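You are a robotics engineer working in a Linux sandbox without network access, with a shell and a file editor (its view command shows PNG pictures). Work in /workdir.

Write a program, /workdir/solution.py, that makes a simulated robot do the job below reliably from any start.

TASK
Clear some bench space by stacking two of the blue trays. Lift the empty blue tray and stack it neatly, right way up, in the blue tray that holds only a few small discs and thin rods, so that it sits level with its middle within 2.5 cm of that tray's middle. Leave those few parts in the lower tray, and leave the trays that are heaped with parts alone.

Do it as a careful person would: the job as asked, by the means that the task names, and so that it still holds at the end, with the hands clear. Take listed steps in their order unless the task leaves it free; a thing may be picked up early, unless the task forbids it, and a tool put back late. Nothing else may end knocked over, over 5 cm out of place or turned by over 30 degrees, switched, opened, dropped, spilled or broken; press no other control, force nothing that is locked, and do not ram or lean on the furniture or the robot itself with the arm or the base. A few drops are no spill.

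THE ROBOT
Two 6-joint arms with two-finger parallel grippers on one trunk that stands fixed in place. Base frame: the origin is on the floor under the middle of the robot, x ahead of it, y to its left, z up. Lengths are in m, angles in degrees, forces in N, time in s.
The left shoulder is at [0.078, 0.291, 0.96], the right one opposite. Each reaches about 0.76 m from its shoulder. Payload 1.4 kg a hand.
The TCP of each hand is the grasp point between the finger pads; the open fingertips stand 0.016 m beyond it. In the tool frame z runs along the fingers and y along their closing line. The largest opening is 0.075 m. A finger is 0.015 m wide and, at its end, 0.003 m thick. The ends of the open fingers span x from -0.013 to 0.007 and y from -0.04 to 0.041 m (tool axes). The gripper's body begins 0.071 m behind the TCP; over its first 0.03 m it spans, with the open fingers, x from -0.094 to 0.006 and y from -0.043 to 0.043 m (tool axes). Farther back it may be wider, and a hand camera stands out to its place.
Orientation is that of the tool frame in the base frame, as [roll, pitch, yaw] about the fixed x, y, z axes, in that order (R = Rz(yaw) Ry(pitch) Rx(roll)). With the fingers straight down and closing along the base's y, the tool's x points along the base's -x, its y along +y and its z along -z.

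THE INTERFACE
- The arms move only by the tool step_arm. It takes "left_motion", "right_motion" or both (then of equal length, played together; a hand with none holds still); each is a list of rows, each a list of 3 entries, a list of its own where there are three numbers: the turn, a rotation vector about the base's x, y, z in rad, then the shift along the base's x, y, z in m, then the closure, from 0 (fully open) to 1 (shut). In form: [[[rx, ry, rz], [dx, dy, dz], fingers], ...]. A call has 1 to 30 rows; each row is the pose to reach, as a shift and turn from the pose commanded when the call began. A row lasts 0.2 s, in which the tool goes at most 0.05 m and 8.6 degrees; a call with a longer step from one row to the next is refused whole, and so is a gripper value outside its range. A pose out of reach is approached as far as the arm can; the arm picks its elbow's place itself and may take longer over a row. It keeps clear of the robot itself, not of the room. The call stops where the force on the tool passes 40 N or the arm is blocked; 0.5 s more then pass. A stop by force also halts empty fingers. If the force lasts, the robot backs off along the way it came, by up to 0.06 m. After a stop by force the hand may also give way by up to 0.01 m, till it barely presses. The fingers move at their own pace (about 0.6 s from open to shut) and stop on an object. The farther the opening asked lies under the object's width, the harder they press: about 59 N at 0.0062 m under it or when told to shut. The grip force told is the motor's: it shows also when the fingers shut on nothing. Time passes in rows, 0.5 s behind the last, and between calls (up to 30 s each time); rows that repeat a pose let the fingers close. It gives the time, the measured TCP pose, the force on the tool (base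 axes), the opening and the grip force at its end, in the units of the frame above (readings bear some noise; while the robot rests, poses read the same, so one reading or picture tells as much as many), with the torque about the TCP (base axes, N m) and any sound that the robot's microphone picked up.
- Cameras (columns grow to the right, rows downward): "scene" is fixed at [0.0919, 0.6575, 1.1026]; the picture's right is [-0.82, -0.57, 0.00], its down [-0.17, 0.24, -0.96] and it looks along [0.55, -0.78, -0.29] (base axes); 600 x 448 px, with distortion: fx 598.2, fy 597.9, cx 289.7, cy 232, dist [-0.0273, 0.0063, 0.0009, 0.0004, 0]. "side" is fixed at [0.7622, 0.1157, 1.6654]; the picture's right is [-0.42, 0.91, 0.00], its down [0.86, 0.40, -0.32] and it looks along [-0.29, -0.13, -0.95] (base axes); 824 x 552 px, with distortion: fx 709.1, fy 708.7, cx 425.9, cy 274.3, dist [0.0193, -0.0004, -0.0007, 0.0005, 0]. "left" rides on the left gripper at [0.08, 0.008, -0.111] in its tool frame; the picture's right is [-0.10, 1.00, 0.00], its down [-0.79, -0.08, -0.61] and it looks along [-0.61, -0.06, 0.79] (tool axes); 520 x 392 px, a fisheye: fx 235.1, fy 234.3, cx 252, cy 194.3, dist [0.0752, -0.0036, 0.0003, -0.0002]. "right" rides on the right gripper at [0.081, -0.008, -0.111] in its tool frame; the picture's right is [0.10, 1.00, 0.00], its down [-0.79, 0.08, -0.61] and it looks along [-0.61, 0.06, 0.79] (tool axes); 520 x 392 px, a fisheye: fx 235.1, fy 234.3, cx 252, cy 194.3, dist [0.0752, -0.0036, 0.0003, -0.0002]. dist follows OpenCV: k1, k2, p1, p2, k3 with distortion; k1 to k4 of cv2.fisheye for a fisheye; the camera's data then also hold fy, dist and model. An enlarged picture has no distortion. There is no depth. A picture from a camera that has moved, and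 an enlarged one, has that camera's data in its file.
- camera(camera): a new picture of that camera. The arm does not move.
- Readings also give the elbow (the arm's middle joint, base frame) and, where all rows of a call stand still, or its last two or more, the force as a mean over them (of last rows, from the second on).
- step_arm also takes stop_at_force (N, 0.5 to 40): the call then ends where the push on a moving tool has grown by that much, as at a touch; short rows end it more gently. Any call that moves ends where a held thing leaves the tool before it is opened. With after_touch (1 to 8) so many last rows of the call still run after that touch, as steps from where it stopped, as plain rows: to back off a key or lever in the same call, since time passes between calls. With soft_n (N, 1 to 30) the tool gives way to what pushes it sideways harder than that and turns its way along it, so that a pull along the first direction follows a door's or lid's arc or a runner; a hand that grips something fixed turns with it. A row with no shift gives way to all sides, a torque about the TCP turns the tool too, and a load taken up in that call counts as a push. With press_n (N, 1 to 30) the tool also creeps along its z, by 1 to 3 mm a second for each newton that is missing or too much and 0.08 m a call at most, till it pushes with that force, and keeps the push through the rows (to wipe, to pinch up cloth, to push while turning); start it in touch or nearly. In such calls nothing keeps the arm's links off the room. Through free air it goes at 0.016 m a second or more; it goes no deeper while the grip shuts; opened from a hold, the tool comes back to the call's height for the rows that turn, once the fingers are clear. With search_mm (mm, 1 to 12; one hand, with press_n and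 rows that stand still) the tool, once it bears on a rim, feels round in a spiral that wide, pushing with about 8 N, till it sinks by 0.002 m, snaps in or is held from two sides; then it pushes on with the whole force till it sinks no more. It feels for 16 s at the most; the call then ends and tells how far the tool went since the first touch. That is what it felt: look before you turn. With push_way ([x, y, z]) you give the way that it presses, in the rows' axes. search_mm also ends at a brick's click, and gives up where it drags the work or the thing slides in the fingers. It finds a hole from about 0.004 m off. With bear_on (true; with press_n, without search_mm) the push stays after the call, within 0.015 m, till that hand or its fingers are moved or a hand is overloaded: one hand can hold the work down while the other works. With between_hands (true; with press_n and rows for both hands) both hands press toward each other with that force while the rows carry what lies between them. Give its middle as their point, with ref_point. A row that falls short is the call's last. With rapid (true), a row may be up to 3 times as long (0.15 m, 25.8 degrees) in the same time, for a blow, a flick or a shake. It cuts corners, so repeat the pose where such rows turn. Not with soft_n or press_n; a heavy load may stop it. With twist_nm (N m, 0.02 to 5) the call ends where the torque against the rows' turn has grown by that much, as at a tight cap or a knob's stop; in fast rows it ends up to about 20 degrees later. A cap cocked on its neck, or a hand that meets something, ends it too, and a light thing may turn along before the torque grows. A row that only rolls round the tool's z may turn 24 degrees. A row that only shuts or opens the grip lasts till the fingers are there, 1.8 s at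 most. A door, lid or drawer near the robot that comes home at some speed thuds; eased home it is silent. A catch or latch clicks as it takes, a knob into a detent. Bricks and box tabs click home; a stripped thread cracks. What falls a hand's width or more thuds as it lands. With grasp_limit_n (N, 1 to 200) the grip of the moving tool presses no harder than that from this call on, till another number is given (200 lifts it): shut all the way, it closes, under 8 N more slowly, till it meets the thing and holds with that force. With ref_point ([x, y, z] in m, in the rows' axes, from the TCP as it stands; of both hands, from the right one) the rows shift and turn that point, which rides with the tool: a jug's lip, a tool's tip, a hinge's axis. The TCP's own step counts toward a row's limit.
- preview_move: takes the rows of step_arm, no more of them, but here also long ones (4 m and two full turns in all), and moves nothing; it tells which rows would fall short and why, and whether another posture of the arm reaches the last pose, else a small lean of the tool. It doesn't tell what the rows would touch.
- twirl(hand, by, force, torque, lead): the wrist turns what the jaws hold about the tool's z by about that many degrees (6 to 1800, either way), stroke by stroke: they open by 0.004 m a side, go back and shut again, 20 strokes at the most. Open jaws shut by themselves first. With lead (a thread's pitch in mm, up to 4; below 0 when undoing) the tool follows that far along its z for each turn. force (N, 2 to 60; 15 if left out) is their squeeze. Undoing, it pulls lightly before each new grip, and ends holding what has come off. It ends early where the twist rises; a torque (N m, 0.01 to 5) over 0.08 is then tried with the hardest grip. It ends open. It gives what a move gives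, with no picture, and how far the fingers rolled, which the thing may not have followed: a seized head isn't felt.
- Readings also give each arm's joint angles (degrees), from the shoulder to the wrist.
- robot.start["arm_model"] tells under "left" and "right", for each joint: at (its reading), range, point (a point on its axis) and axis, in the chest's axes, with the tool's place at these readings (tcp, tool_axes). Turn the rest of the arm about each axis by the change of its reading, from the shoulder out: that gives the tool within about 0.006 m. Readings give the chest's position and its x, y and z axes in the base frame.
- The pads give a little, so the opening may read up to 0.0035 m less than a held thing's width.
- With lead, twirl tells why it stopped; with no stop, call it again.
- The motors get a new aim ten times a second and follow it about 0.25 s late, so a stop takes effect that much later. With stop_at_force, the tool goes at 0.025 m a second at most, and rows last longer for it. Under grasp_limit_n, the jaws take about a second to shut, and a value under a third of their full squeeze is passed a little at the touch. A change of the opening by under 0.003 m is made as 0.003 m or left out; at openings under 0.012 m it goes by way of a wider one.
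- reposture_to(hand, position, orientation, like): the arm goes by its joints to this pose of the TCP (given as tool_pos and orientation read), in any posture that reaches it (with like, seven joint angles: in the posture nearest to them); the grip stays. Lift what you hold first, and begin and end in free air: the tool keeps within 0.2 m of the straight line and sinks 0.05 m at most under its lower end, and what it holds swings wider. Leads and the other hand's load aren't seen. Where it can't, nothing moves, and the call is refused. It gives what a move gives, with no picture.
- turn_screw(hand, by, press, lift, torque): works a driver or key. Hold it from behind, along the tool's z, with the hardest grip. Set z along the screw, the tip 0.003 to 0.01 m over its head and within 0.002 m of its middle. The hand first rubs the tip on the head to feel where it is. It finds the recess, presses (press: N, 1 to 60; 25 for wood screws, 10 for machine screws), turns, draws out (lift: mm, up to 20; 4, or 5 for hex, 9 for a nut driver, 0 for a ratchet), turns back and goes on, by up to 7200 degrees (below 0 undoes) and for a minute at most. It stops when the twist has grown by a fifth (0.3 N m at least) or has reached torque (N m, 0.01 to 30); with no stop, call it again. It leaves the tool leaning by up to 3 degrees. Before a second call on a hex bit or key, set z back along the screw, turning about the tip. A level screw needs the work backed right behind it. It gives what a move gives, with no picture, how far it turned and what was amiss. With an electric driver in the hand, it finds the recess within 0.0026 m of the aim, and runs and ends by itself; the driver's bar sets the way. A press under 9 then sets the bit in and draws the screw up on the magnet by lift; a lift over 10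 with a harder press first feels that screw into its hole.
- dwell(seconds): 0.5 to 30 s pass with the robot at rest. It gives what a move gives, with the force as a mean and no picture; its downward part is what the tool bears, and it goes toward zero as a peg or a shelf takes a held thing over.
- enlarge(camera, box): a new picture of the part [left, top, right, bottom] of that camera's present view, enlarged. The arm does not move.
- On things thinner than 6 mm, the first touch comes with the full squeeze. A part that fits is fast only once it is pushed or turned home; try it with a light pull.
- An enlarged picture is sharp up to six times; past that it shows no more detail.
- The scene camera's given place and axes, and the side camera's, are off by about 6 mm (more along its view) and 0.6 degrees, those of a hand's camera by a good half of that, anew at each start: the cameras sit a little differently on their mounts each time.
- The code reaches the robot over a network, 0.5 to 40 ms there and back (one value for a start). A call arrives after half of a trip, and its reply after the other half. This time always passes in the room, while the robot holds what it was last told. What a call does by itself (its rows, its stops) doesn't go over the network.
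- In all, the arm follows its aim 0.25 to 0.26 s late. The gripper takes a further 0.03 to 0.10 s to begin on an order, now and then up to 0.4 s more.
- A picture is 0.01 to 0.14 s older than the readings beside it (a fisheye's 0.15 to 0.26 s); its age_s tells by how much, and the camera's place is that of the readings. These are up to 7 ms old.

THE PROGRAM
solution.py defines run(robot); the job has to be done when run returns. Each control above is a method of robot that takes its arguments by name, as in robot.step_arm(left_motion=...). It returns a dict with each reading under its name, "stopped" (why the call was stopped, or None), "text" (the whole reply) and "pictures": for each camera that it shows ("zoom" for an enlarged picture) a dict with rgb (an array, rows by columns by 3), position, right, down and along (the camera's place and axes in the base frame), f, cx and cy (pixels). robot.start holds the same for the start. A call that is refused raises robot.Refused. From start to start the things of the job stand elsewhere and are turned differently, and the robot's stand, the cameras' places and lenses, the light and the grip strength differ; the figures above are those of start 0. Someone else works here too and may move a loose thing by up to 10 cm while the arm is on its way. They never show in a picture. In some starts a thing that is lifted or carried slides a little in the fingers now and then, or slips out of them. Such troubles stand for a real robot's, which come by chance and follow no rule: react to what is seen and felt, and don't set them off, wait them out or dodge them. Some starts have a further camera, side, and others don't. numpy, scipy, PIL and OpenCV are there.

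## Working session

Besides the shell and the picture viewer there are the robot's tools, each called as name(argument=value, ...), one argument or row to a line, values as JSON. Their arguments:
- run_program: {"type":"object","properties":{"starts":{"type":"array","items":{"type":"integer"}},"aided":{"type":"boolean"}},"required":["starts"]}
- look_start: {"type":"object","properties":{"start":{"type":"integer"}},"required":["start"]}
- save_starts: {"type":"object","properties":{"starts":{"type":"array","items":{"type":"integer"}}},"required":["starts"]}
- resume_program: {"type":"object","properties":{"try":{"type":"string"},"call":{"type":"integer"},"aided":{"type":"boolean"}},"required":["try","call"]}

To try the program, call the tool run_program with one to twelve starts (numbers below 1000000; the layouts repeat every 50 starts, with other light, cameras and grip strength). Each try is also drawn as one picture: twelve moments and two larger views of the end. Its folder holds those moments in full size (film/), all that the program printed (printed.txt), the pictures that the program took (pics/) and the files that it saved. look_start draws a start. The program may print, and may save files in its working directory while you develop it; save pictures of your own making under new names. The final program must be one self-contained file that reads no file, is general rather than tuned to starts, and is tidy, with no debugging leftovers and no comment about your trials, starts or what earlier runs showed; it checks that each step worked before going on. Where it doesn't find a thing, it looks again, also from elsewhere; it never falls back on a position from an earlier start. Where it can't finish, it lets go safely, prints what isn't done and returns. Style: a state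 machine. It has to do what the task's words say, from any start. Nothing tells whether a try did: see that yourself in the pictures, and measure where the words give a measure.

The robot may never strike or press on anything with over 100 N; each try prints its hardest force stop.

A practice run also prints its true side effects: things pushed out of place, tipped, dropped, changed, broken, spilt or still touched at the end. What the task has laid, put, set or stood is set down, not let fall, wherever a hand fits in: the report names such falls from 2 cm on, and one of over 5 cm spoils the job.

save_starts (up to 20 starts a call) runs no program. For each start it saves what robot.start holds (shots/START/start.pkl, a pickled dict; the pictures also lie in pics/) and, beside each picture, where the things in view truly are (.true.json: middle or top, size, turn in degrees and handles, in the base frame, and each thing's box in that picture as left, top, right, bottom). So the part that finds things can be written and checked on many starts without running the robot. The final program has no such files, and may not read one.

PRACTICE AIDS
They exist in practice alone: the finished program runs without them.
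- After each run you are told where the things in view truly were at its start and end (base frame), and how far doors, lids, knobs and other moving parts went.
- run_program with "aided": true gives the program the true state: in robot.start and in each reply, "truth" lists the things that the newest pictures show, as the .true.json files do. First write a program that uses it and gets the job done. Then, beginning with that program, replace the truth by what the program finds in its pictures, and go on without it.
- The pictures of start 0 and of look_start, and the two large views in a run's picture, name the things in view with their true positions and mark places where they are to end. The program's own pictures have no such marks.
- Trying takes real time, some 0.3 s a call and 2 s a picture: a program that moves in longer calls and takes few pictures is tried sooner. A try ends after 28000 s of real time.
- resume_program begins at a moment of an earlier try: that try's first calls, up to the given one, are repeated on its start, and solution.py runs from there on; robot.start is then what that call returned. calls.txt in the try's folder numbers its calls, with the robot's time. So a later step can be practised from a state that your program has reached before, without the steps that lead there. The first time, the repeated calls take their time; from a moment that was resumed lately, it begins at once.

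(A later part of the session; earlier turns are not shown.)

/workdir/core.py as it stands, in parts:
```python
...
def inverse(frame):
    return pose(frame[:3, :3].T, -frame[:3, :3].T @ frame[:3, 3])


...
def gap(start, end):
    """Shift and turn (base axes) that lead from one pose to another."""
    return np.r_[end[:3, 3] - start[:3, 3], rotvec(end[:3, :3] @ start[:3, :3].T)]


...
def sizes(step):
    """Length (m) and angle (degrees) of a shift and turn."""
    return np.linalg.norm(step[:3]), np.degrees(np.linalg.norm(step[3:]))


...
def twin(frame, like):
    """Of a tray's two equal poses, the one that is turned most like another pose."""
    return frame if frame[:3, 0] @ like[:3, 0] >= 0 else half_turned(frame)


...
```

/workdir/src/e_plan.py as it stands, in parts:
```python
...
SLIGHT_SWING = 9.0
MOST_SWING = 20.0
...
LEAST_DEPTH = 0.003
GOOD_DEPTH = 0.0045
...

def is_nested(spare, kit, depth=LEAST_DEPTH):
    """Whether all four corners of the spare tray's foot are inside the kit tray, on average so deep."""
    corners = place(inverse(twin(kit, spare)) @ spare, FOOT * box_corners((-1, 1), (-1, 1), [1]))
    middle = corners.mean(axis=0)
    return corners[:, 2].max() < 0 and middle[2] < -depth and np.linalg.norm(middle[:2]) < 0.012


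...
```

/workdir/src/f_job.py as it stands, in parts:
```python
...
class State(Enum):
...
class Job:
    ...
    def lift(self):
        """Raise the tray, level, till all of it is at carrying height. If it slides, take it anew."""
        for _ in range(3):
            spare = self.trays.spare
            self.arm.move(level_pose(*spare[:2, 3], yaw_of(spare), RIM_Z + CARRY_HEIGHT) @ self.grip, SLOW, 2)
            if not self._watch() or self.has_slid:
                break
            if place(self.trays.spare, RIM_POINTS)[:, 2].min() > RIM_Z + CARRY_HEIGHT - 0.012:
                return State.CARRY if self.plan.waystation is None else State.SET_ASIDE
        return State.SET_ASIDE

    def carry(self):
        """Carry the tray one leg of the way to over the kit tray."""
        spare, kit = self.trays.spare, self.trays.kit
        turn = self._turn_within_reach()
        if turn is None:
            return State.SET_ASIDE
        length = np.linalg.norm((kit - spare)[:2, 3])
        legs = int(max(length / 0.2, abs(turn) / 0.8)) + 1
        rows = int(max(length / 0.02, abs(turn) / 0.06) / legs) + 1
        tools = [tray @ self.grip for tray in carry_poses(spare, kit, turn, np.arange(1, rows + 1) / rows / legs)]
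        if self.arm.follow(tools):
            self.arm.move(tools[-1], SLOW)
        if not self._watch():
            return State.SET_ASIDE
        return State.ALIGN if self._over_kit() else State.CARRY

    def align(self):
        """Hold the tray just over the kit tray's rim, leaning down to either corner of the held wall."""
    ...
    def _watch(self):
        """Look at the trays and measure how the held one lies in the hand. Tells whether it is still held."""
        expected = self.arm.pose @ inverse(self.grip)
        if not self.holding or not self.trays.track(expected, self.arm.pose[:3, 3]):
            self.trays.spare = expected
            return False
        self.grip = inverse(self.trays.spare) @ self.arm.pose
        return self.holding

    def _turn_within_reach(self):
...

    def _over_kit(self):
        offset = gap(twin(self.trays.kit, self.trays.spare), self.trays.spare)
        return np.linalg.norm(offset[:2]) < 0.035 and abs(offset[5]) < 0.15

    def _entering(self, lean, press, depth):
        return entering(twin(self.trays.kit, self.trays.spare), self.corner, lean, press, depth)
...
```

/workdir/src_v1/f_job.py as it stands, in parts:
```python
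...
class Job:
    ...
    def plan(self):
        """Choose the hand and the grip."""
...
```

```bash
cd /workdir && cat src/c_arm.py src/d_trays.py; cat dev_tail.py; cat bypos.py
```

```text
# -------------------------------------------------------------------------------------- arms

ROW_SHIFT = 0.03
ROW_TURN = 6.0
MAX_ROWS = 30
SLOW = 0.012


def tool_pose(readings, hand):
    axes = Rotation.from_euler("xyz", readings[hand + "_orientation"], degrees=True).as_matrix()
    return pose(axes, readings[hand + "_tool_pos"])


def straight_line(start, end, row_shift=ROW_SHIFT, row_turn=ROW_TURN):
    """Poses, a row apart, from just after one pose to another."""
    step = gap(start, end)
    length, angle = sizes(step)
    count = int(max(length / row_shift, angle / row_turn)) + 1
    return [nudged(start, step * (k + 1) / count) for k in range(count)]


class Kinematics:
    """An arm's joints, from the model in robot.start. Angles are in radians."""

    def __init__(self, start, hand):
        model = start["arm_model"][hand]
        chest = pose(np.array(start["chest axes"], float).T, start["chest position"])
        self.hand = hand
        self.moving = [k for k, (low, high) in enumerate(model["range"]) if high > low]
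        self.zero = np.radians(model["at"])[self.moving]
        self.low, self.high = np.radians(model["range"])[self.moving].T
        self.points = place(chest, np.array(model["point"])[self.moving])
        self.axes = unit(np.array(model["axis"])[self.moving] @ chest[:3, :3].T)
        self.tool = chest @ pose(Rotation.from_matrix(np.array(model["tool_axes"]).T).as_matrix(), model["tcp"])
        self.length = np.linalg.norm(np.diff(self.points[1:4], axis=0), axis=1).sum()

    def angles(self, readings):
        return np.radians(readings[self.hand + "_joint angles"])[self.moving]

    def forward(self, angles):
        """Tool poses, and each joint's place and axis, for rows of joint angles."""
        frames = np.tile(np.eye(4), (len(angles), 1, 1))
        points, axes = [], []
        for k, (point, axis) in enumerate(zip(self.points, self.axes)):
            points.append(frames[:, :3, :3] @ point + frames[:, :3, 3])
            axes.append(frames[:, :3, :3] @ axis)
            joint = np.tile(np.eye(4), (len(angles), 1, 1))
            joint[:, :3, :3] = rot(np.outer(angles[:, k] - self.zero[k], axis))
            joint[:, :3, 3] = point - joint[:, :3, :3] @ point
            frames = frames @ joint
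        return frames @ self.tool, np.stack(points, axis=1), np.stack(axes, axis=1)

    def solve(self, tools):
        """Joint angles for tool poses, and the room left: degrees to a joint's end or mm to full stretch."""
        angles = np.tile(np.radians([0.0, 30.0, 80.0, 45.0, 90.0, 0.0]), (len(tools), 1))
        low, high = np.r_[self.low[:2], 0.35, self.low[3:5], -4], np.r_[self.high[:5], 4]
        for _ in range(25):
            frames, points, axes = self.forward(angles)
            turn = rotvec(tools[:, :3, :3] @ frames[:, :3, :3].transpose(0, 2, 1))
            miss = np.c_[tools[:, :3, 3] - frames[:, :3, 3], 0.2 * turn]
            slope = np.dstack([np.cross(axes, frames[:, None, :3, 3] - points), 0.2 * axes])
            step = np.linalg.solve(slope @ slope.transpose(0, 2, 1) + 2e-4 * np.eye(6), slope @ miss[..., None])[..., 0]
            angles = np.clip(angles + step / np.maximum(1, 2 * np.abs(step).max(axis=1))[:, None], low, high)
        slack = 1000 * (self.length - np.linalg.norm(points[:, 3] - points[:, 1], axis=1))
        room = np.minimum(np.degrees(np.minimum(angles - self.low, self.high - angles)).min(axis=1), slack)
        return angles, room - 1000 * np.linalg.norm(miss, axis=1)

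    def blockers(self, readings):
        """The solids of this arm, each with its pose."""
        tool = tool_pose(readings, self.hand)
        parts = [(solid, tool @ frame) for solid, frame in hand_solids(readings[self.hand + "_gripper_width"])]
        joints = self.forward(self.angles(readings)[None])[1][0]
        for a, b in zip(joints[:4], joints[1:5]):
            turn = Rotation.align_vectors([b - a], [UP])[0].as_matrix()
            count = int(np.linalg.norm(b - a) / 0.06) + 2
            parts += [(LINK, pose(turn, centre)) for centre in np.linspace(a, b, count)]
        return [(self.hand, solid, frame) for solid, frame in parts]


class Arm:
    """One arm. Its methods take true poses; error is how far the hand truly lies from its reading."""

    def __init__(self, rig, hand):
        self.rig = rig
        self.hand = hand
        self.joints = Kinematics(rig.readings, hand)
        self.error = np.zeros(6)
        self.command = self.reading
        self.opening = self.width

    @property
    def width(self):
        return self.rig.readings[self.hand + "_gripper_width"]

    @property
    def reading(self):
        return tool_pose(self.rig.readings, self.hand)

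    @property
    def pose(self):
        return nudged(self.reading, self.error)

    def _rows(self, steps, openings):
        closures = np.clip(1 - np.array(openings) / FULL_OPENING, 0, 1)
        return {self.hand + "_motion": [[step[3:].tolist(), step[:3].tolist(), float(closure)]
                                        for step, closure in zip(steps, closures)]}

    def follow(self, poses, openings=None):
        """Go through poses a row apart. Tells whether the arm got through without a stop.

        Rows count from the last command, so the arm keeps its present sag under them.
        """
        openings = [self.opening] * len(poses) if openings is None else openings
        while poses:
            lead = straight_line(self.pose, poses[0], 1.5 * ROW_SHIFT, 1.3 * ROW_TURN)[:-1]
            poses, openings = lead + poses, [self.opening] * len(lead) + openings
            steps = [gap(self.pose, frame) for frame in poses[:MAX_ROWS]]
            try:
                self.rig.readings = self.rig.robot.step_arm(**self._rows(steps, openings))
            except self.rig.robot.Refused:
                return False
            self.opening = openings[len(steps) - 1]
            if self.rig.readings["stopped"]:
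                self.command = self.reading
                return False
            self.command = nudged(self.command, steps[-1])
            poses, openings = poses[MAX_ROWS:], openings[MAX_ROWS:]
        return True

    def move(self, target, row_shift=ROW_SHIFT, tries=1, tolerance=0.002, opening=None):
        """Go straight to a pose, then make up for sag and friction till it is reached."""
        for _ in range(tries):
            poses = straight_line(self.pose, target, row_shift, ROW_TURN * row_shift / ROW_SHIFT)
            if not self.follow(poses, [self.opening if opening is None else opening] * len(poses)):
                return False
            length, angle = sizes(gap(self.pose, target))
            if length < tolerance and angle < 250 * tolerance:
                break
        return True

    def unload(self):
        """Command the pose that the hand already has, so that it no longer bears or pushes anything."""
        return self.move(nudged(self.pose, gap(self.command, self.reading)), SLOW)

    def posture_for(self, target):
        return self.joints.solve(nudged(target, -self.error)[None])[0][0]

    def route(self, posture):
        """Poses, a row apart, that lead to a posture (joint angles) with all joints moving evenly."""
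        start = self.joints.angles(self.rig.readings)
        fine = self.joints.forward(np.linspace(start, posture, 41))[0]
        length, angle = np.max([sizes(gap(a, b)) for a, b in zip(fine, fine[1:])], axis=0)
        count = int(40 * max(length / ROW_SHIFT, angle / ROW_TURN)) + 1
        frames = self.joints.forward(np.linspace(start, posture, count + 1)[1:])[0]
        return [nudged(frame, self.error) for frame in frames]

    def travel(self, posture, opening):
        """Go to a posture through free air."""
        poses = self.route(posture)
        return self.follow(poses, [opening] * len(poses))

    def is_at(self, posture):
        return np.abs(self.joints.angles(self.rig.readings) - posture).max() < 0.1

    def set_opening(self, opening):
        return self.follow([self.pose] * 4, [opening] * 4)

    def can_follow(self, poses):
        """Ask the robot whether the arm gets through these poses clear of the robot itself."""
        rows = self._rows([gap(self.pose, frame) for frame in poses], [self.opening] * len(poses))
        try:
            return "fall short" not in self.rig.robot.preview_move(**rows)["text"]
        except self.rig.robot.Refused:
            return False


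class Rig:
    """The robot with its latest readings, its arms and what is known of its cameras' mounts."""

    def __init__(self, robot):
        self.robot = robot
        self.readings = robot.start
        self.arms = {hand: Arm(self, hand) for hand in HANDS}
        self.cameras = list(robot.start["pictures"])
        self.mounts = {}
        self.camera_offsets = {}

    def take_views(self):
        self.readings = self.robot.dwell(seconds=0.5)
        blockers = [part for arm in self.arms.values() for part in arm.joints.blockers(self.readings)]
        views = []
        for name in self.cameras:
            picture = self.robot.camera(camera=name)["pictures"][name]
            reading = self.arms[name].reading if name in HANDS else pose(origin=picture["position"])
            view = View(name, picture, reading, self._expected_mount(name, reading), blockers)
            if name in HANDS and name not in self.camera_offsets:
                self.camera_offsets[name] = camera_offset(view, self.arms[name].width)
            view.on_mount = shifted(view.on_mount, self.camera_offsets.get(name, 0.0))
            views.append(view)
        return views

    def _calibrated(self, name, reading):
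        """Whether a camera has stood still since its mount's true pose was learnt."""
        length, angle = sizes(gap(self.mounts[name][0], reading)) if name in self.mounts else (1, 1)
        return length < 0.0005 and angle < 0.2

    def _expected_mount(self, name, reading):
        if self._calibrated(name, reading):
            return copy(self.mounts[name][1])
        return Guess(reading, HAND_CAMERA, self.arms[name].pose) if name in HANDS else Guess(reading, FIXED_CAMERA)

    def learn_mounts(self, views):
        for view in views:
            if not self._calibrated(view.name, view.mount_reading):
                self.mounts[view.name] = view.mount_reading, view.mount.learnt()
            if view.name in HANDS:
                self.arms[view.name].error = gap(view.mount_reading, view.mount.pose)


# ------------------------------------------------------------------------------------- trays

SURE = 0.85
LIKELY = 0.6
EMPTY_COVER = 0.012
HEAPED_COVER = 0.25
AIMS = sorted(np.radians(list(itertools.product((0, 3.5, -3.5, 7, -7), repeat=2))), key=np.linalg.norm)

Sighting = namedtuple("Sighting", "shares poses mounts")


def sighting(views, trays, reaches):
    """Fit some trays (Guesses) to the views, and leave the views as they were."""
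    before = [view.mount for view in views]
    for view in views:
        view.mount = copy(view.mount)
    fit(views, trays, reaches)
    poses = [tray.pose for tray in trays]
    counts = support(views, poses)
    found = Sighting([share(counts[:, t]) for t in range(len(trays))], poses, [view.mount for view in views])
    adopt(views, before)
    return found


def adopt(views, mounts):
    for view, mount in zip(views, mounts):
        view.mount = mount


def aimed_mount(view, trays):
    """The mount with which a view agrees best with some trays (poses), from all plausible turns."""
    start, axes = view.mount, view.pose[:3, :2]
    most, best = -1, start
    for aim in AIMS:
        if most > SURE or np.linalg.norm(aim) > 2.5 * start.play:
            break
        view.mount = Guess(start.expected, start.firmness, nudged(start.pose, np.r_[0, 0, 0, axes @ aim]))
        guesses = [Guess(tray, STILL_THERE) for tray in trays]
        fit([view], guesses, WIDE)
        part = share(support([view], [guess.pose for guess in guesses]))
        if part > most + 0.03:
            most, best = part, view.mount
    view.mount = start
    return best


def standing_trays(views):
    """The poses of the trays that stand on the bench. The views are brought to agree on them."""
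    seen = [(sighting([view], [Guess(rough, ON_BENCH)], WIDE), view)
            for view in views for rough in tray_candidates(view)]
    trays = []
    for found, view in sorted(seen, key=lambda item: (-round(item[0].shares[0], 1), item[1].name in HANDS)):
        tray = found.poses[0]
        if found.shares[0] > LIKELY and all(sizes(gap(tray, other))[0] > 1.6 * TRAY_HALF[0] for other in trays):
            trays.append(tray)
    if not trays:
        return []
    adopt(views, [aimed_mount(view, trays) for view in views])
    found = sighting(views, [Guess(tray, ON_BENCH) for tray in trays], WIDE)
    adopt(views, found.mounts)
    return [tray for tray, part in zip(found.poses, found.shares) if part > LIKELY]


def candidates_near(views, tray, heights):
    for height, view in itertools.product(heights, views):
        yield from (rough for rough in tray_candidates(view, height) if sizes(gap(rough, tray))[0] < 0.2)


def collide(spare, kit):
    """Whether the spare tray's rim would pass through the kit tray or the bench."""
    rim = place(inverse(kit) @ spare, RIM_POINTS)
    return rim[:, 2].min() < -TRAY_HEIGHT or ((outline_distance(rim) < -0.004) & (rim[:, 2] < 0.006)).any()


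class Trays:
    """Where the empty tray (spare) and the tray with a few parts (kit) were last seen."""

    def __init__(self, rig):
        self.rig = rig
        self.spare = self.kit = None

    def identify(self):
        """Find the trays on the bench and tell them apart by what lies in them."""
        views = self.rig.take_views()
        covers = [(floor_cover(views, tray), tray) for tray in standing_trays(views)]
        covers = [(cover, tray) for cover, tray in covers if cover is not None]
        empty = [tray for cover, tray in covers if cover < EMPTY_COVER]
        few = [tray for cover, tray in covers if EMPTY_COVER <= cover < HEAPED_COVER]
        if len(empty) != 1 or len(few) != 1:
            return False
        self._accept(views, empty[0], few[0])
        return True

    def track(self, expected, pivot=None):
        """Look at both trays again, and search for one that is not where it was expected.

        A pivot is the point at which the spare tray is held, and about which it may have swung.
        """
        views = self.rig.take_views()
        best = self._reaimed(views, self._best(views, [(expected, self.kit, reaches) for reaches in (NARROW, WIDE)]))
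        if min(best.shares) < SURE:
            best = self._reaimed(views, self._best(views, self._elsewhere(views, expected, pivot, best), best))
        if min(best.shares) < LIKELY:
            return False
        adopt(views, best.mounts)
        self._accept(views, twin(best.poses[0], expected), twin(best.poses[1], self.kit))
        return True

    def _accept(self, views, spare, kit):
        self.spare, self.kit = spare, kit
        self.rig.learn_mounts([view for view in views if share(support([view], [spare, kit])) > LIKELY])

    def _reaimed(self, views, best):
        """The better of a sighting and its repeat with the hands' cameras aimed anew."""
        before = [view.mount for view in views]
        adopt(views, [aimed_mount(view, best.poses) if view.name in HANDS else view.mount for view in views])
        best = self._best(views, [(*best.poses, NARROW)], best)
        adopt(views, before)
        return best

    @staticmethod
    def _best(views, seeds, best=None):
        for spare, kit, reaches in seeds:
            level = level_pose(*kit[:2, 3], yaw_of(kit))
            found = sighting(views, [Guess(spare, LOOSE), Guess(level, STILL_THERE)], reaches)
            if collide(*found.poses):
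                found = found._replace(shares=[0.0, 0.0])
            if best is None or sum(found.shares) > sum(best.shares) + 0.03:
                best = found
            if min(best.shares) > SURE:
                break
        return best

    def _elsewhere(self, views, expected, pivot, best):
        """Seeds for a tray that has swung in the hand, fallen or been moved."""
        spare, kit = (tray if part > LIKELY else old
                      for tray, part, old in zip(best.poses, best.shares, (expected, self.kit)))
        if best.shares[1] < SURE:
            yield from ((spare, rough, WIDE) for rough in candidates_near(views, kit, [RIM_Z]))
        if best.shares[0] < SURE and pivot is not None:
            for angle, axis in itertools.product((0.25, -0.25, 0.5, -0.5, 0.75, -0.75), expected[:3, :2].T):
                yield pose(rot(angle * axis), pivot) @ shifted(expected, -pivot), kit, WIDE
        elif best.shares[0] < SURE:
            yield from ((rough, kit, WIDE) for rough in candidates_near(views, spare, RIM_Z + np.array([0, 0.025])))


# ======== DEV ONLY
import time as _time, pickle as _pickle
np.set_printoptions(precision=2, suppress=True, linewidth=220)
_D = dict(n=0, truth={}, log=[])
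def _fmt(g): return np.r_[g[:3]*1000, np.degrees(g[3:])].round(1)
_print=print; _out=open('dev.txt','w')
def print(*a,**k):
    _print(*a,**k,file=_out,flush=True)
    if isinstance(a[0],str) and a[0].startswith(('Done','Not done','SUMMARY')): _print(*a,**k)
def _desc(T): return '(%.0f %.0f %.0f y%.1f t%.1f)' % (*(T[:3,3]*1000), np.degrees(yaw_of(T)) % 180, tilt_of(T))
def _tr(n):
    t=_D['truth'].get(n)
    if not t: return ''
    return '[%.0f %.0f %.0f y%.0f t%.0f]' % (t['centre'][0]*1000, t['centre'][1]*1000, t['centre'][2]*1000+18, t['yaw'] % 180, t['tilt'])
class _Spy:
    def __init__(s, robot):
        s._r=robot; s.Refused=robot.Refused; s.start=dict(robot.start)
        if DEV.get('noside'): s.start['pictures']={k:v for k,v in robot.start['pictures'].items() if k!='side'}
    def __getattr__(s, name):
        f=getattr(s._r, name)
        def call(**kw):
            r=f(**kw)
            for t in r.get('truth', []) or []: _D['truth'][t['name']]=t
            r={k:v for k,v in r.items() if k!='truth'}
            if name=='step_arm':
                if r['stopped']: print('    STOPPED', r['stopped'])
                if 'short' in r['text']: print('    TEXT', [l for l in r['text'].split('\n') if 'short' in l])
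            if name=='preview_move' and DEV.get('verbose'): print('    PREVIEW', r['text'][:300].replace('\n',' | '))
            return r
        return call
_tv=Rig.take_views
def _take(self):
    v=_tv(self); _D['views']=v; _D['n']+=1; _D['t']=_time.process_time()
    return v
Rig.take_views=_take
def _report(self, ok, what, extra):
    v=_D['views']
    if self.spare is not None:
        c=support(v,[self.spare,self.kit])
        print('  #%d %s %s %.1fs S%s%s K%s%s' % (_D['n'], what, 'ok' if ok else 'FAIL', _time.process_time()-_D['t'], _desc(self.spare), _tr('spare tray'), _desc(self.kit), _tr('kit tray')),
              '%.2f %.2f' % (share(c[:,0]), share(c[:,1])))
    else: print('  #%d %s FAIL' % (_D['n'], what))
    if _D['n']==1: print('    OFFSETS', {h:(o*1000).round(1).tolist() for h,o in self.rig.camera_offsets.items()})
    _D['log'].append(dict(n=_D['n'], ok=ok, what=what, spare=self.spare, kit=self.kit, truth=dict(_D['truth']), readings={k:x for k,x in self.rig.readings.items() if k not in('pictures','truth')},
        offsets=dict(self.rig.camera_offsets), errors={h:a.error for h,a in self.rig.arms.items()}, mounts={x.name:x.mount.pose for x in v}, **extra))
def _wrap(name):
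    f=getattr(Trays,name)
    def g(self,*a,**k):
        extra=dict(args=a, before=(self.spare,self.kit), old_mounts={n:(r,m.expected,m.firmness) for n,(r,m) in self.rig.mounts.items()}, old_errors={h:x.error for h,x in self.rig.arms.items()})
        ok=f(self,*a,**k); _report(self, ok, name, extra); return ok
    setattr(Trays,name,g)
_wrap('identify'); _wrap('track')
def _state(name):
    f=getattr(Job,name)
    def g(self):
        print(name.upper(), 't=%.0f' % self.rig.readings['time_s']); _D['job']=self
        r=f(self)
        if name in ('lift','insert'): _D.setdefault('sw',[]).append(name[0]+'%.0f'%sizes(gap(self.plan.grip,self.grip))[1])
        if self.arm is not None and name in ('choose','grasp','lift','carry','align','insert'):
            rel=inverse(twin(self.trays.kit,self.trays.spare))@self.trays.spare
            print('   ', self.arm.hand, 'swing %.0f'%sizes(gap(self.plan.grip,self.grip))[1], 'via' if self.plan.waystation is not None else '', 'grip', (self.grip[:3,3]*1000).round(0), 'z', self.grip[:3,2], 'err', _fmt(self.arm.error), 'w', self.arm.width,
                  *(('rel', _fmt(gap(np.eye(4),rel)), 'corners', (place(rel, FOOT*box_corners((-1,1),(-1,1),[1]))[:,2]*1000).round(1)) if name in ('align','insert') else ()))
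        return r
    setattr(Job,name,g)
for _s in State:
    if hasattr(Job,_s.name.lower()): _state(_s.name.lower())
def _opt(k):
    v=DEV.get(k)
    return v.get(_D.get('start')) if isinstance(v,dict) else v
_ident=Trays.identify
def _identify(self):
    ok=_ident(self); _D['idn']=_D.get('idn',0)+1
    if _D['idn']<=(_opt('blind') or 0): self.spare=self.kit=None; return False
    return ok
Trays.identify=_identify
_watch=Job._watch
def _watch_dev(self):
    _D['wn']=_D.get('wn',0)+1
    if _opt('drop')==_D['wn']:
        print('    FORCED DROP'); self.arm.set_opening(0.04); self.arm.set_opening(0.0)
    return _watch(self)
Job._watch=_watch_dev
_rp=ranked_plans
def ranked_plans(arms,spare,kit,waystation=None):
    _D['rp']=_D.get('rp',0)+1
    return [] if _opt('staging') and _D['rp']==1 else _rp(arms,spare,kit,waystation)
_ins=Job.insert
def _insert_dev(self):
    if _opt('badseat') and self.visits[State.INSERT]==1:
        print('    FORCED BAD SEAT'); dx,dy=_opt('badseat')
        self.arm.move(twin(self.trays.kit,self.trays.spare)@pose(origin=(dx,dy,0.033))@self.grip,SLOW,3); self._watch(); return State.RELEASE
    return _ins(self)
Job.insert=_insert_dev
_ent=Job._entering
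def _entering_dev(self,*step):
    if DEV.get('stages') and step!=ENTRY_START and step!=ENTRY_STEPS[0]:
        keep=self.trays.spare,self.trays.kit,self.arm.error
        self.trays.track(self.arm.pose@inverse(self.grip),self.arm.pose[:3,3])
        rel=inverse(twin(self.trays.kit,self.trays.spare))@self.trays.spare
        print('      before',step,'corner',self.corner,(place(rel,np.array([FOOT*(*self.corner,1)]))[0]*1000-np.r_[FOOT[:2]*self.corner,0]*1000).round(1),'rel',_fmt(gap(np.eye(4),rel)))
        self.trays.spare,self.trays.kit,self.arm.error=keep
    return _ent(self,*step)
Job._entering=_entering_dev
_run=run
def run(robot):
    import os,re
    _b=DEV.get('bypos',{0:None}); _D['start']=_b[min(_b,key=lambda k:abs(k-sum(robot.start['left_tool_pos'])))]
    try: _run(_Spy(robot))
    finally:
        print('SUMMARY', ' '.join('%s:%d'%(k.name[:4],v) for k,v in _D['job'].visits.items()), 'fails', sum(not e['ok'] for e in _D['log']), 'swings', _D.get('sw'))
        _pickle.dump(dict(log=_D['log'], start={k:v for k,v in robot.start.items() if k not in ('pictures','truth')}), open('log.pkl','wb'))
import pickle,sys
d={round(sum(pickle.load(open(f'shots/{i}/start.pkl','rb'))['left_tool_pos']),3):int(i) for i in sys.argv[1:]}
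assert len(d)==len(sys.argv)-1, d
print('bypos='+repr(d).replace(' ',''))
```

```bash
cd /workdir && python - <<'EOF'
import re
p='src/e_plan.py'; s=open(p).read()
s=s.replace('''def is_nested(spare, kit, depth=LEAST_DEPTH):''','''def is_over(tray, goal):
    """Whether a tray is roughly over a goal, and turned like it."""
    offset = gap(twin(goal, tray), tray)
    return np.linalg.norm(offset[:2]) < 0.035 and abs(offset[5]) < 0.15


def is_nested(spare, kit, depth=LEAST_DEPTH):''')
open(p,'w').write(s)
p='src/f_job.py'; s=open(p).read()
s=s.replace('''    @property
    def has_slid(self):
        limit = SLIGHT_SWING if self.visits[State.SET_ASIDE] < 2 else MOST_SWING
        return sizes(gap(self.plan.grip, self.grip))[1] > limit
''','''    @property
    def swing(self):
        """By how many degrees the tray has turned in the fingers."""
        return sizes(gap(self.plan.grip, self.grip))[1]

    @property
    def over_kit(self):
        return is_over(self.trays.spare, self.trays.kit)
''')
s=s.replace('''            if not self._watch() or self.has_slid:
                break''','''            if not self._watch() or (self.swing > SLIGHT_SWING and self.visits[State.SET_ASIDE] < 2):
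                break''')
s=s.replace('''    def _over_kit(self):
        offset = gap(twin(self.trays.kit, self.trays.spare), self.trays.spare)
        return np.linalg.norm(offset[:2]) < 0.035 and abs(offset[5]) < 0.15

''','')
s=s.replace('self._over_kit()','self.over_kit')
s=s.replace('''        if not self._watch():
            return State.SET_ASIDE
        depth = GOOD_DEPTH if self.visits[State.INSERT] < 3 else LEAST_DEPTH
        return State.RELEASE if is_nested(self.trays.spare, self.trays.kit, depth) else State.ALIGN
''','''        held = self._watch()
        depth = GOOD_DEPTH if held and self.visits[State.INSERT] < 3 else LEAST_DEPTH
        if is_nested(self.trays.spare, self.trays.kit, depth):
            return State.RELEASE
        return State.ALIGN if held else State.SET_ASIDE
''')
s=s.replace('''Tells whether it is still held."""''','''Tells whether it is still held well."""''')
s=s.replace('''        self.grip = inverse(self.trays.spare) @ self.arm.pose
        return self.holding
''','''        self.grip = inverse(self.trays.spare) @ self.arm.pose
        return self.holding and self.swing < MOST_SWING
''')
open(p,'w').write(s)
EOF
B=$(python bypos.py 0 1 3 4 8 6 19 25) && python mk.py $B "drop={0:3,1:2,8:4}" "badseat={3:(0.015,0.0),4:(-0.01,0.02)}" && python t7.py -q 020_start20 022_start25 2>&1 | tail -20; ls runs | tail -12
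```

```text
020_start20 ok 13/13 near: max|err| [2.3 0.7 2.4 0.4] mean [-1.6 -0.   2.1] min share [0.95 0.98] far max [2.4 2.5 1.4 0.6]
022_start25 ok 13/13 near: max|err| [0.4 0.8 2.5 0.7] mean [-0.3 -0.1  2.4] min share [0.97 0.93] far max [1.5 2.7 1.2 0.7]
023_start4
023_start5
023_start6
023_start7
024_start0
024_start1
024_start3
024_start4
024_start5
024_start6
024_start7
024_start8
```

run_program(
  starts=[8,3,0,1,4,6,19,25],
  aided=true,
)

```text
start 8: the program ran to its end; ended at 112 s after 157 calls; force stops 0; side effects: none; picture: runs/025_start8/film.png
truly, at the start (base frame, m): spare tray middle [0.646, -0.131, 0.768], turned 135.0 degrees; kit tray middle [0.455, 0.154, 0.768], turned -25.0 degrees; wired heater core middle [0.452, 0.183, 0.757], turned 70.0 degrees; wired heater core middle [0.464, 0.218, 0.757], turned 66.0 degrees; wired heater core middle [0.477, 0.253, 0.757], turned 62.0 degrees; insulating sleeve middle [0.497, 0.107, 0.755], turned 57.0 degrees; insulating sleeve middle [0.486, 0.083, 0.755], turned 66.0 degrees; insulating sleeve middle [0.475, 0.058, 0.755], turned 75.0 degrees; plastic shell middle [0.669, 0.45, 0.869], turned 45.0 degrees; disc tub lid middle [0.728, 0.12, 0.798], turned -45.0 degrees; disc tub middle [0.728, 0.12, 0.775], turned -45.0 degrees
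truly, at the end (base frame, m): spare tray middle [0.469, 0.185, 0.796], turned 155.0 degrees; kit tray middle [0.468, 0.185, 0.768], turned -26.0 degrees; top left small parts cabinet drawer middle [0.7, 0.481, 0.984], slid to 0.0 (shut 0.0, open 0.125)
truly, parts that move: top left small parts cabinet drawer slides from 0 (shut) to 125 (open) mm: 0 at the start, 0 to 0 on the way, 0 at the end
Done: the empty tray sits level in the tray with the few parts.
SUMMARY SURV:3 CHOO:2 APPR:2 GRAS:2 LIFT:2 CARR:3 SET_:1 RELE:2 ALIG:1 INSE:1 fails 0 swings ['l1', 'l0', 'i13']

start 3: the program ran to its end; ended at 114 s after 166 calls; force stops 0; side effects: none; picture: runs/025_start3/film.png
truly, at the start (base frame, m): spare tray middle [0.567, -0.113, 0.768], turned 135.0 degrees; kit tray middle [0.363, 0.152, 0.768], turned -52.0 degrees; wired heater core middle [0.373, 0.18, 0.757], turned 43.0 degrees; wired heater core middle [0.4, 0.205, 0.757], turned 39.0 degrees; wired heater core middle [0.428, 0.23, 0.756], turned 35.0 degrees; insulating sleeve middle [0.378, 0.091, 0.755], turned 30.0 degrees; insulating sleeve middle [0.357, 0.075, 0.755], turned 39.0 degrees; insulating sleeve middle [0.335, 0.058, 0.755], turned 48.0 degrees; plastic shell middle [0.669, 0.451, 0.869], turned 45.0 degrees; disc tub lid middle [0.728, 0.12, 0.798], turned -45.0 degrees; disc tub middle [0.728, 0.12, 0.775], turned -45.0 degrees; fibre wick middle [0.738, 0.383, 0.867], turned 45.0 degrees; plastic shell middle [0.69, 0.472, 0.869], turned 49.0 degrees
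truly, at the end (base frame, m): spare tray middle [0.362, 0.158, 0.796], turned 128.0 degrees; kit tray middle [0.362, 0.159, 0.768], turned -52.0 degrees; top left small parts cabinet drawer middle [0.7, 0.482, 0.984], slid to 0.0 (shut 0.0, open 0.125)
truly, parts that move: top left small parts cabinet drawer slides from 0 (shut) to 125 (open) mm: 0 at the start, 0 to 0 on the way, 0 at the end
Done: the empty tray sits level in the tray with the few parts.
SUMMARY SURV:3 CHOO:2 APPR:2 GRAS:2 LIFT:2 CARR:3 ALIG:2 INSE:2 RELE:2 fails 0 swings ['l1', 'l1', 'i1']

start 0: the program ran to its end; ended at 168 s after 228 calls; force stops 0; side effects: none; picture: runs/025_start0/film.png
truly, at the start (base frame, m): spare tray middle [0.627, -0.125, 0.768], turned 135.0 degrees; kit tray middle [0.504, 0.182, 0.768], turned -39.0 degrees; wired heater core middle [0.507, 0.211, 0.757], turned 56.0 degrees; insulating sleeve middle [0.5, 0.084, 0.755], turned 61.0 degrees; insulating sleeve middle [0.517, 0.105, 0.755], turned 52.0 degrees; insulating sleeve middle [0.534, 0.126, 0.755], turned 43.0 degrees; wired heater core middle [0.528, 0.242, 0.757], turned 52.0 degrees; wired heater core middle [0.548, 0.272, 0.757], turned 49.0 degrees
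truly, at the end (base frame, m): spare tray middle [0.521, 0.209, 0.796], turned 141.0 degrees; kit tray middle [0.521, 0.208, 0.768], turned -39.0 degrees; top left small parts cabinet drawer middle [0.7, 0.481, 0.984], slid to 0.0 (shut 0.0, open 0.125)
truly, parts that move: top left small parts cabinet drawer slides from 0 (shut) to 125 (open) mm: 0 at the start, 0 to 0 on the way, 0 at the end; bottom second small parts cabinet drawer slides from 0 (shut) to 125 (open) mm: 0 at the start, 0 to 0 on the way, 0 at the end; middle second small parts cabinet drawer slides from 0 (shut) to 125 (open) mm: 0 at the start, 0 to 0 on the way, 0 at the end; middle left small parts cabinet drawer slides from 0 (shut) to 125 (open) mm: 0 at the start, 0 to 0 on the way, 0 at the end; bottom left small parts cabinet drawer slides from 0 (shut) to 125 (open) mm: 0 at the start, 0 to 0 on the way, 0 at the end
Done: the empty tray sits level in the tray with the few parts.
SUMMARY SURV:4 CHOO:3 APPR:3 GRAS:3 LIFT:2 CARR:3 ALIG:5 SET_:1 RELE:2 INSE:2 fails 0 swings ['l0', 'l1', 'i1', 'i1']

start 1: the program ran to its end; ended at 117 s after 154 calls; force stops 0; side effects: none; picture: runs/025_start1/film.png
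truly, at the start (base frame, m): spare tray middle [0.611, -0.064, 0.768], turned 135.0 degrees; kit tray middle [0.511, 0.255, 0.768], turned -140.0 degrees; insulating sleeve middle [0.416, 0.278, 0.755], turned -40.0 degrees; insulating sleeve middle [0.433, 0.258, 0.755], turned -49.0 degrees; insulating sleeve middle [0.451, 0.237, 0.755], turned -58.0 degrees; wired heater core middle [0.539, 0.246, 0.757], turned -45.0 degrees; wired heater core middle [0.565, 0.22, 0.757], turned -49.0 degrees; wired heater core middle [0.591, 0.194, 0.757], turned -53.0 degrees
truly, at the end (base frame, m): spare tray middle [0.51, 0.248, 0.796], turned -140.0 degrees; kit tray middle [0.509, 0.248, 0.768], turned -140.0 degrees
truly, parts that move: middle left small parts cabinet drawer slides from 0 (shut) to 125 (open) mm: 0 at the start, 0 to 0 on the way, 0 at the end; bottom left small parts cabinet drawer slides from 0 (shut) to 125 (open) mm: 0 at the start, 0 to 0 on the way, 0 at the end; middle second small parts cabinet drawer slides from 0 (shut) to 125 (open) mm: 0 at the start, 0 to 0 on the way, 0 at the end; bottom second small parts cabinet drawer slides from 0 (shut) to 125 (open) mm: 0 at the start, 0 to 0 on the way, 0 at the end
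Done: the empty tray sits level in the tray with the few parts.
SUMMARY SURV:3 CHOO:2 APPR:2 GRAS:2 LIFT:2 CARR:2 SET_:1 RELE:2 ALIG:1 INSE:1 fails 0 swings ['l1', 'l1', 'i3']

start 4: the program ran to its end; ended at 120 s after 178 calls; force stops 0; side effects: none; picture: runs/025_start4/film.png
truly, at the start (base frame, m): spare tray middle [0.613, -0.134, 0.768], turned 135.0 degrees; kit tray middle [0.414, 0.157, 0.768], turned -106.0 degrees; insulating sleeve middle [0.323, 0.123, 0.755], turned -6.0 degrees; insulating sleeve middle [0.349, 0.115, 0.755], turned -15.0 degrees; insulating sleeve middle [0.375, 0.108, 0.755], turned -24.0 degrees; wired heater core middle [0.443, 0.165, 0.757], turned -11.0 degrees; silicone disc middle [0.452, 0.086, 0.756], turned -66.0 degrees; wired heater core middle [0.479, 0.158, 0.756], turned -15.0 degrees; silicone disc middle [0.489, 0.072, 0.756], turned -106.0 degrees; wired heater core middle [0.515, 0.151, 0.756], turned -19.0 degrees
truly, at the end (base frame, m): spare tray middle [0.417, 0.153, 0.796], turned 74.0 degrees; kit tray middle [0.417, 0.153, 0.768], turned -106.0 degrees; top left small parts cabinet drawer middle [0.7, 0.481, 0.984], slid to 0.0 (shut 0.0, open 0.125)
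truly, parts that move: top left small parts cabinet drawer slides from 0 (shut) to 125 (open) mm: 0 at the start, 0 to 0 on the way, 0 at the end; middle left small parts cabinet drawer slides from 0 (shut) to 125 (open) mm: 0 at the start, 0 to 0 on the way, 0 at the end; bottom left small parts cabinet drawer slides from 0 (shut) to 125 (open) mm: 0 at the start, 0 to 0 on the way, 0 at the end; bottom second small parts cabinet drawer slides from 0 (shut) to 125 (open) mm: 0 at the start, 0 to 0 on the way, 0 at the end; middle second small parts cabinet drawer slides from 0 (shut) to 125 (open) mm: 0 at the start, 0 to 0 on the way, 0 at the end; top second small parts cabinet drawer slides from 0 (shut) to 125 (open) mm: 0 at the start, 0 to 0 on the way, 0 at the end; bottom third small parts cabinet drawer slides from 0 (shut) to 125 (open) mm: 0 at the start, 0 to 0 on the way, 0 at the end; middle third small parts cabinet drawer slides from 0 (shut) to 125 (open) mm: 0 at the start, 0 to 0 on the way, 0 at the end
Done: the empty tray sits level in the tray with the few parts.
SUMMARY SURV:3 CHOO:2 APPR:2 GRAS:2 LIFT:2 CARR:3 ALIG:2 INSE:2 RELE:2 fails 0 swings ['l1', 'l1', 'i2']

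start 6: the program ran to its end; ended at 68 s after 92 calls; force stops 0; side effects: none; picture: runs/025_start6/film.png
truly, at the start (base frame, m): spare tray middle [0.619, -0.049, 0.768], turned 135.0 degrees; kit tray middle [0.404, 0.122, 0.768], turned -40.0 degrees; wired heater core middle [0.408, 0.152, 0.756], turned 55.0 degrees; wired heater core middle [0.429, 0.182, 0.756], turned 51.0 degrees; wired heater core middle [0.451, 0.212, 0.756], turned 47.0 degrees; insulating sleeve middle [0.432, 0.066, 0.755], turned 42.0 degrees; insulating sleeve middle [0.414, 0.045, 0.755], turned 51.0 degrees; insulating sleeve middle [0.397, 0.025, 0.755], turned 60.0 degrees; disc tub lid middle [0.728, 0.191, 0.798], turned -45.0 degrees; disc tub middle [0.728, 0.191, 0.775], turned -45.0 degrees
truly, at the end (base frame, m): spare tray middle [0.399, 0.122, 0.796], turned 139.0 degrees; kit tray middle [0.399, 0.122, 0.768], turned -41.0 degrees
Done: the empty tray sits level in the tray with the few parts.
SUMMARY SURV:2 CHOO:1 APPR:1 GRAS:1 LIFT:1 CARR:2 ALIG:1 INSE:1 RELE:1 fails 0 swings ['l1', 'i1']

start 19: the program ran to its end; ended at 110 s after 156 calls; force stops 0; side effects: none; picture: runs/025_start19/film.png
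truly, at the start (base frame, m): spare tray middle [0.702, -0.172, 0.768], turned 135.0 degrees; kit tray middle [0.542, 0.071, 0.768], turned -46.0 degrees; insulating sleeve middle [0.525, -0.025, 0.755], turned 54.0 degrees; wired heater core middle [0.55, 0.1, 0.757], turned 49.0 degrees; insulating sleeve middle [0.545, -0.006, 0.755], turned 45.0 degrees; insulating sleeve middle [0.564, 0.012, 0.755], turned 36.0 degrees; wired heater core middle [0.574, 0.128, 0.757], turned 45.0 degrees; wired heater core middle [0.599, 0.155, 0.757], turned 41.0 degrees
truly, at the end (base frame, m): spare tray middle [0.539, 0.072, 0.796], turned 133.0 degrees; kit tray middle [0.538, 0.072, 0.768], turned -47.0 degrees
Done: the empty tray sits level in the tray with the few parts.
SUMMARY SURV:3 CHOO:2 APPR:2 GRAS:2 LIFT:2 SET_:1 RELE:2 CARR:2 ALIG:1 INSE:1 fails 0 swings ['l11', 'l2', 'i2']

start 25: the program ran to its end; ended at 71 s after 102 calls; force stops 0; side effects: none; picture: runs/025_start25/film.png
truly, at the start (base frame, m): spare tray middle [0.618, -0.117, 0.768], turned 135.0 degrees; kit tray middle [0.423, 0.062, 0.768], turned -58.0 degrees; wired heater core middle [0.436, 0.089, 0.757], turned 37.0 degrees; wired heater core middle [0.465, 0.111, 0.757], turned 33.0 degrees; insulating sleeve middle [0.387, -0.029, 0.755], turned 42.0 degrees; insulating sleeve middle [0.41, -0.014, 0.755], turned 33.0 degrees; insulating sleeve middle [0.432, 0.0, 0.755], turned 24.0 degrees; burnt silicone disc middle [0.464, 0.024, 0.756], turned 22.0 degrees; wired heater core middle [0.495, 0.133, 0.757], turned 29.0 degrees
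truly, at the end (base frame, m): spare tray middle [0.419, 0.063, 0.796], turned 122.0 degrees; kit tray middle [0.419, 0.063, 0.768], turned -58.0 degrees
Done: the empty tray sits level in the tray with the few parts.
SUMMARY SURV:2 CHOO:1 APPR:1 GRAS:1 LIFT:1 CARR:2 ALIG:1 INSE:1 RELE:1 fails 0 swings ['l2', 'i2']
```

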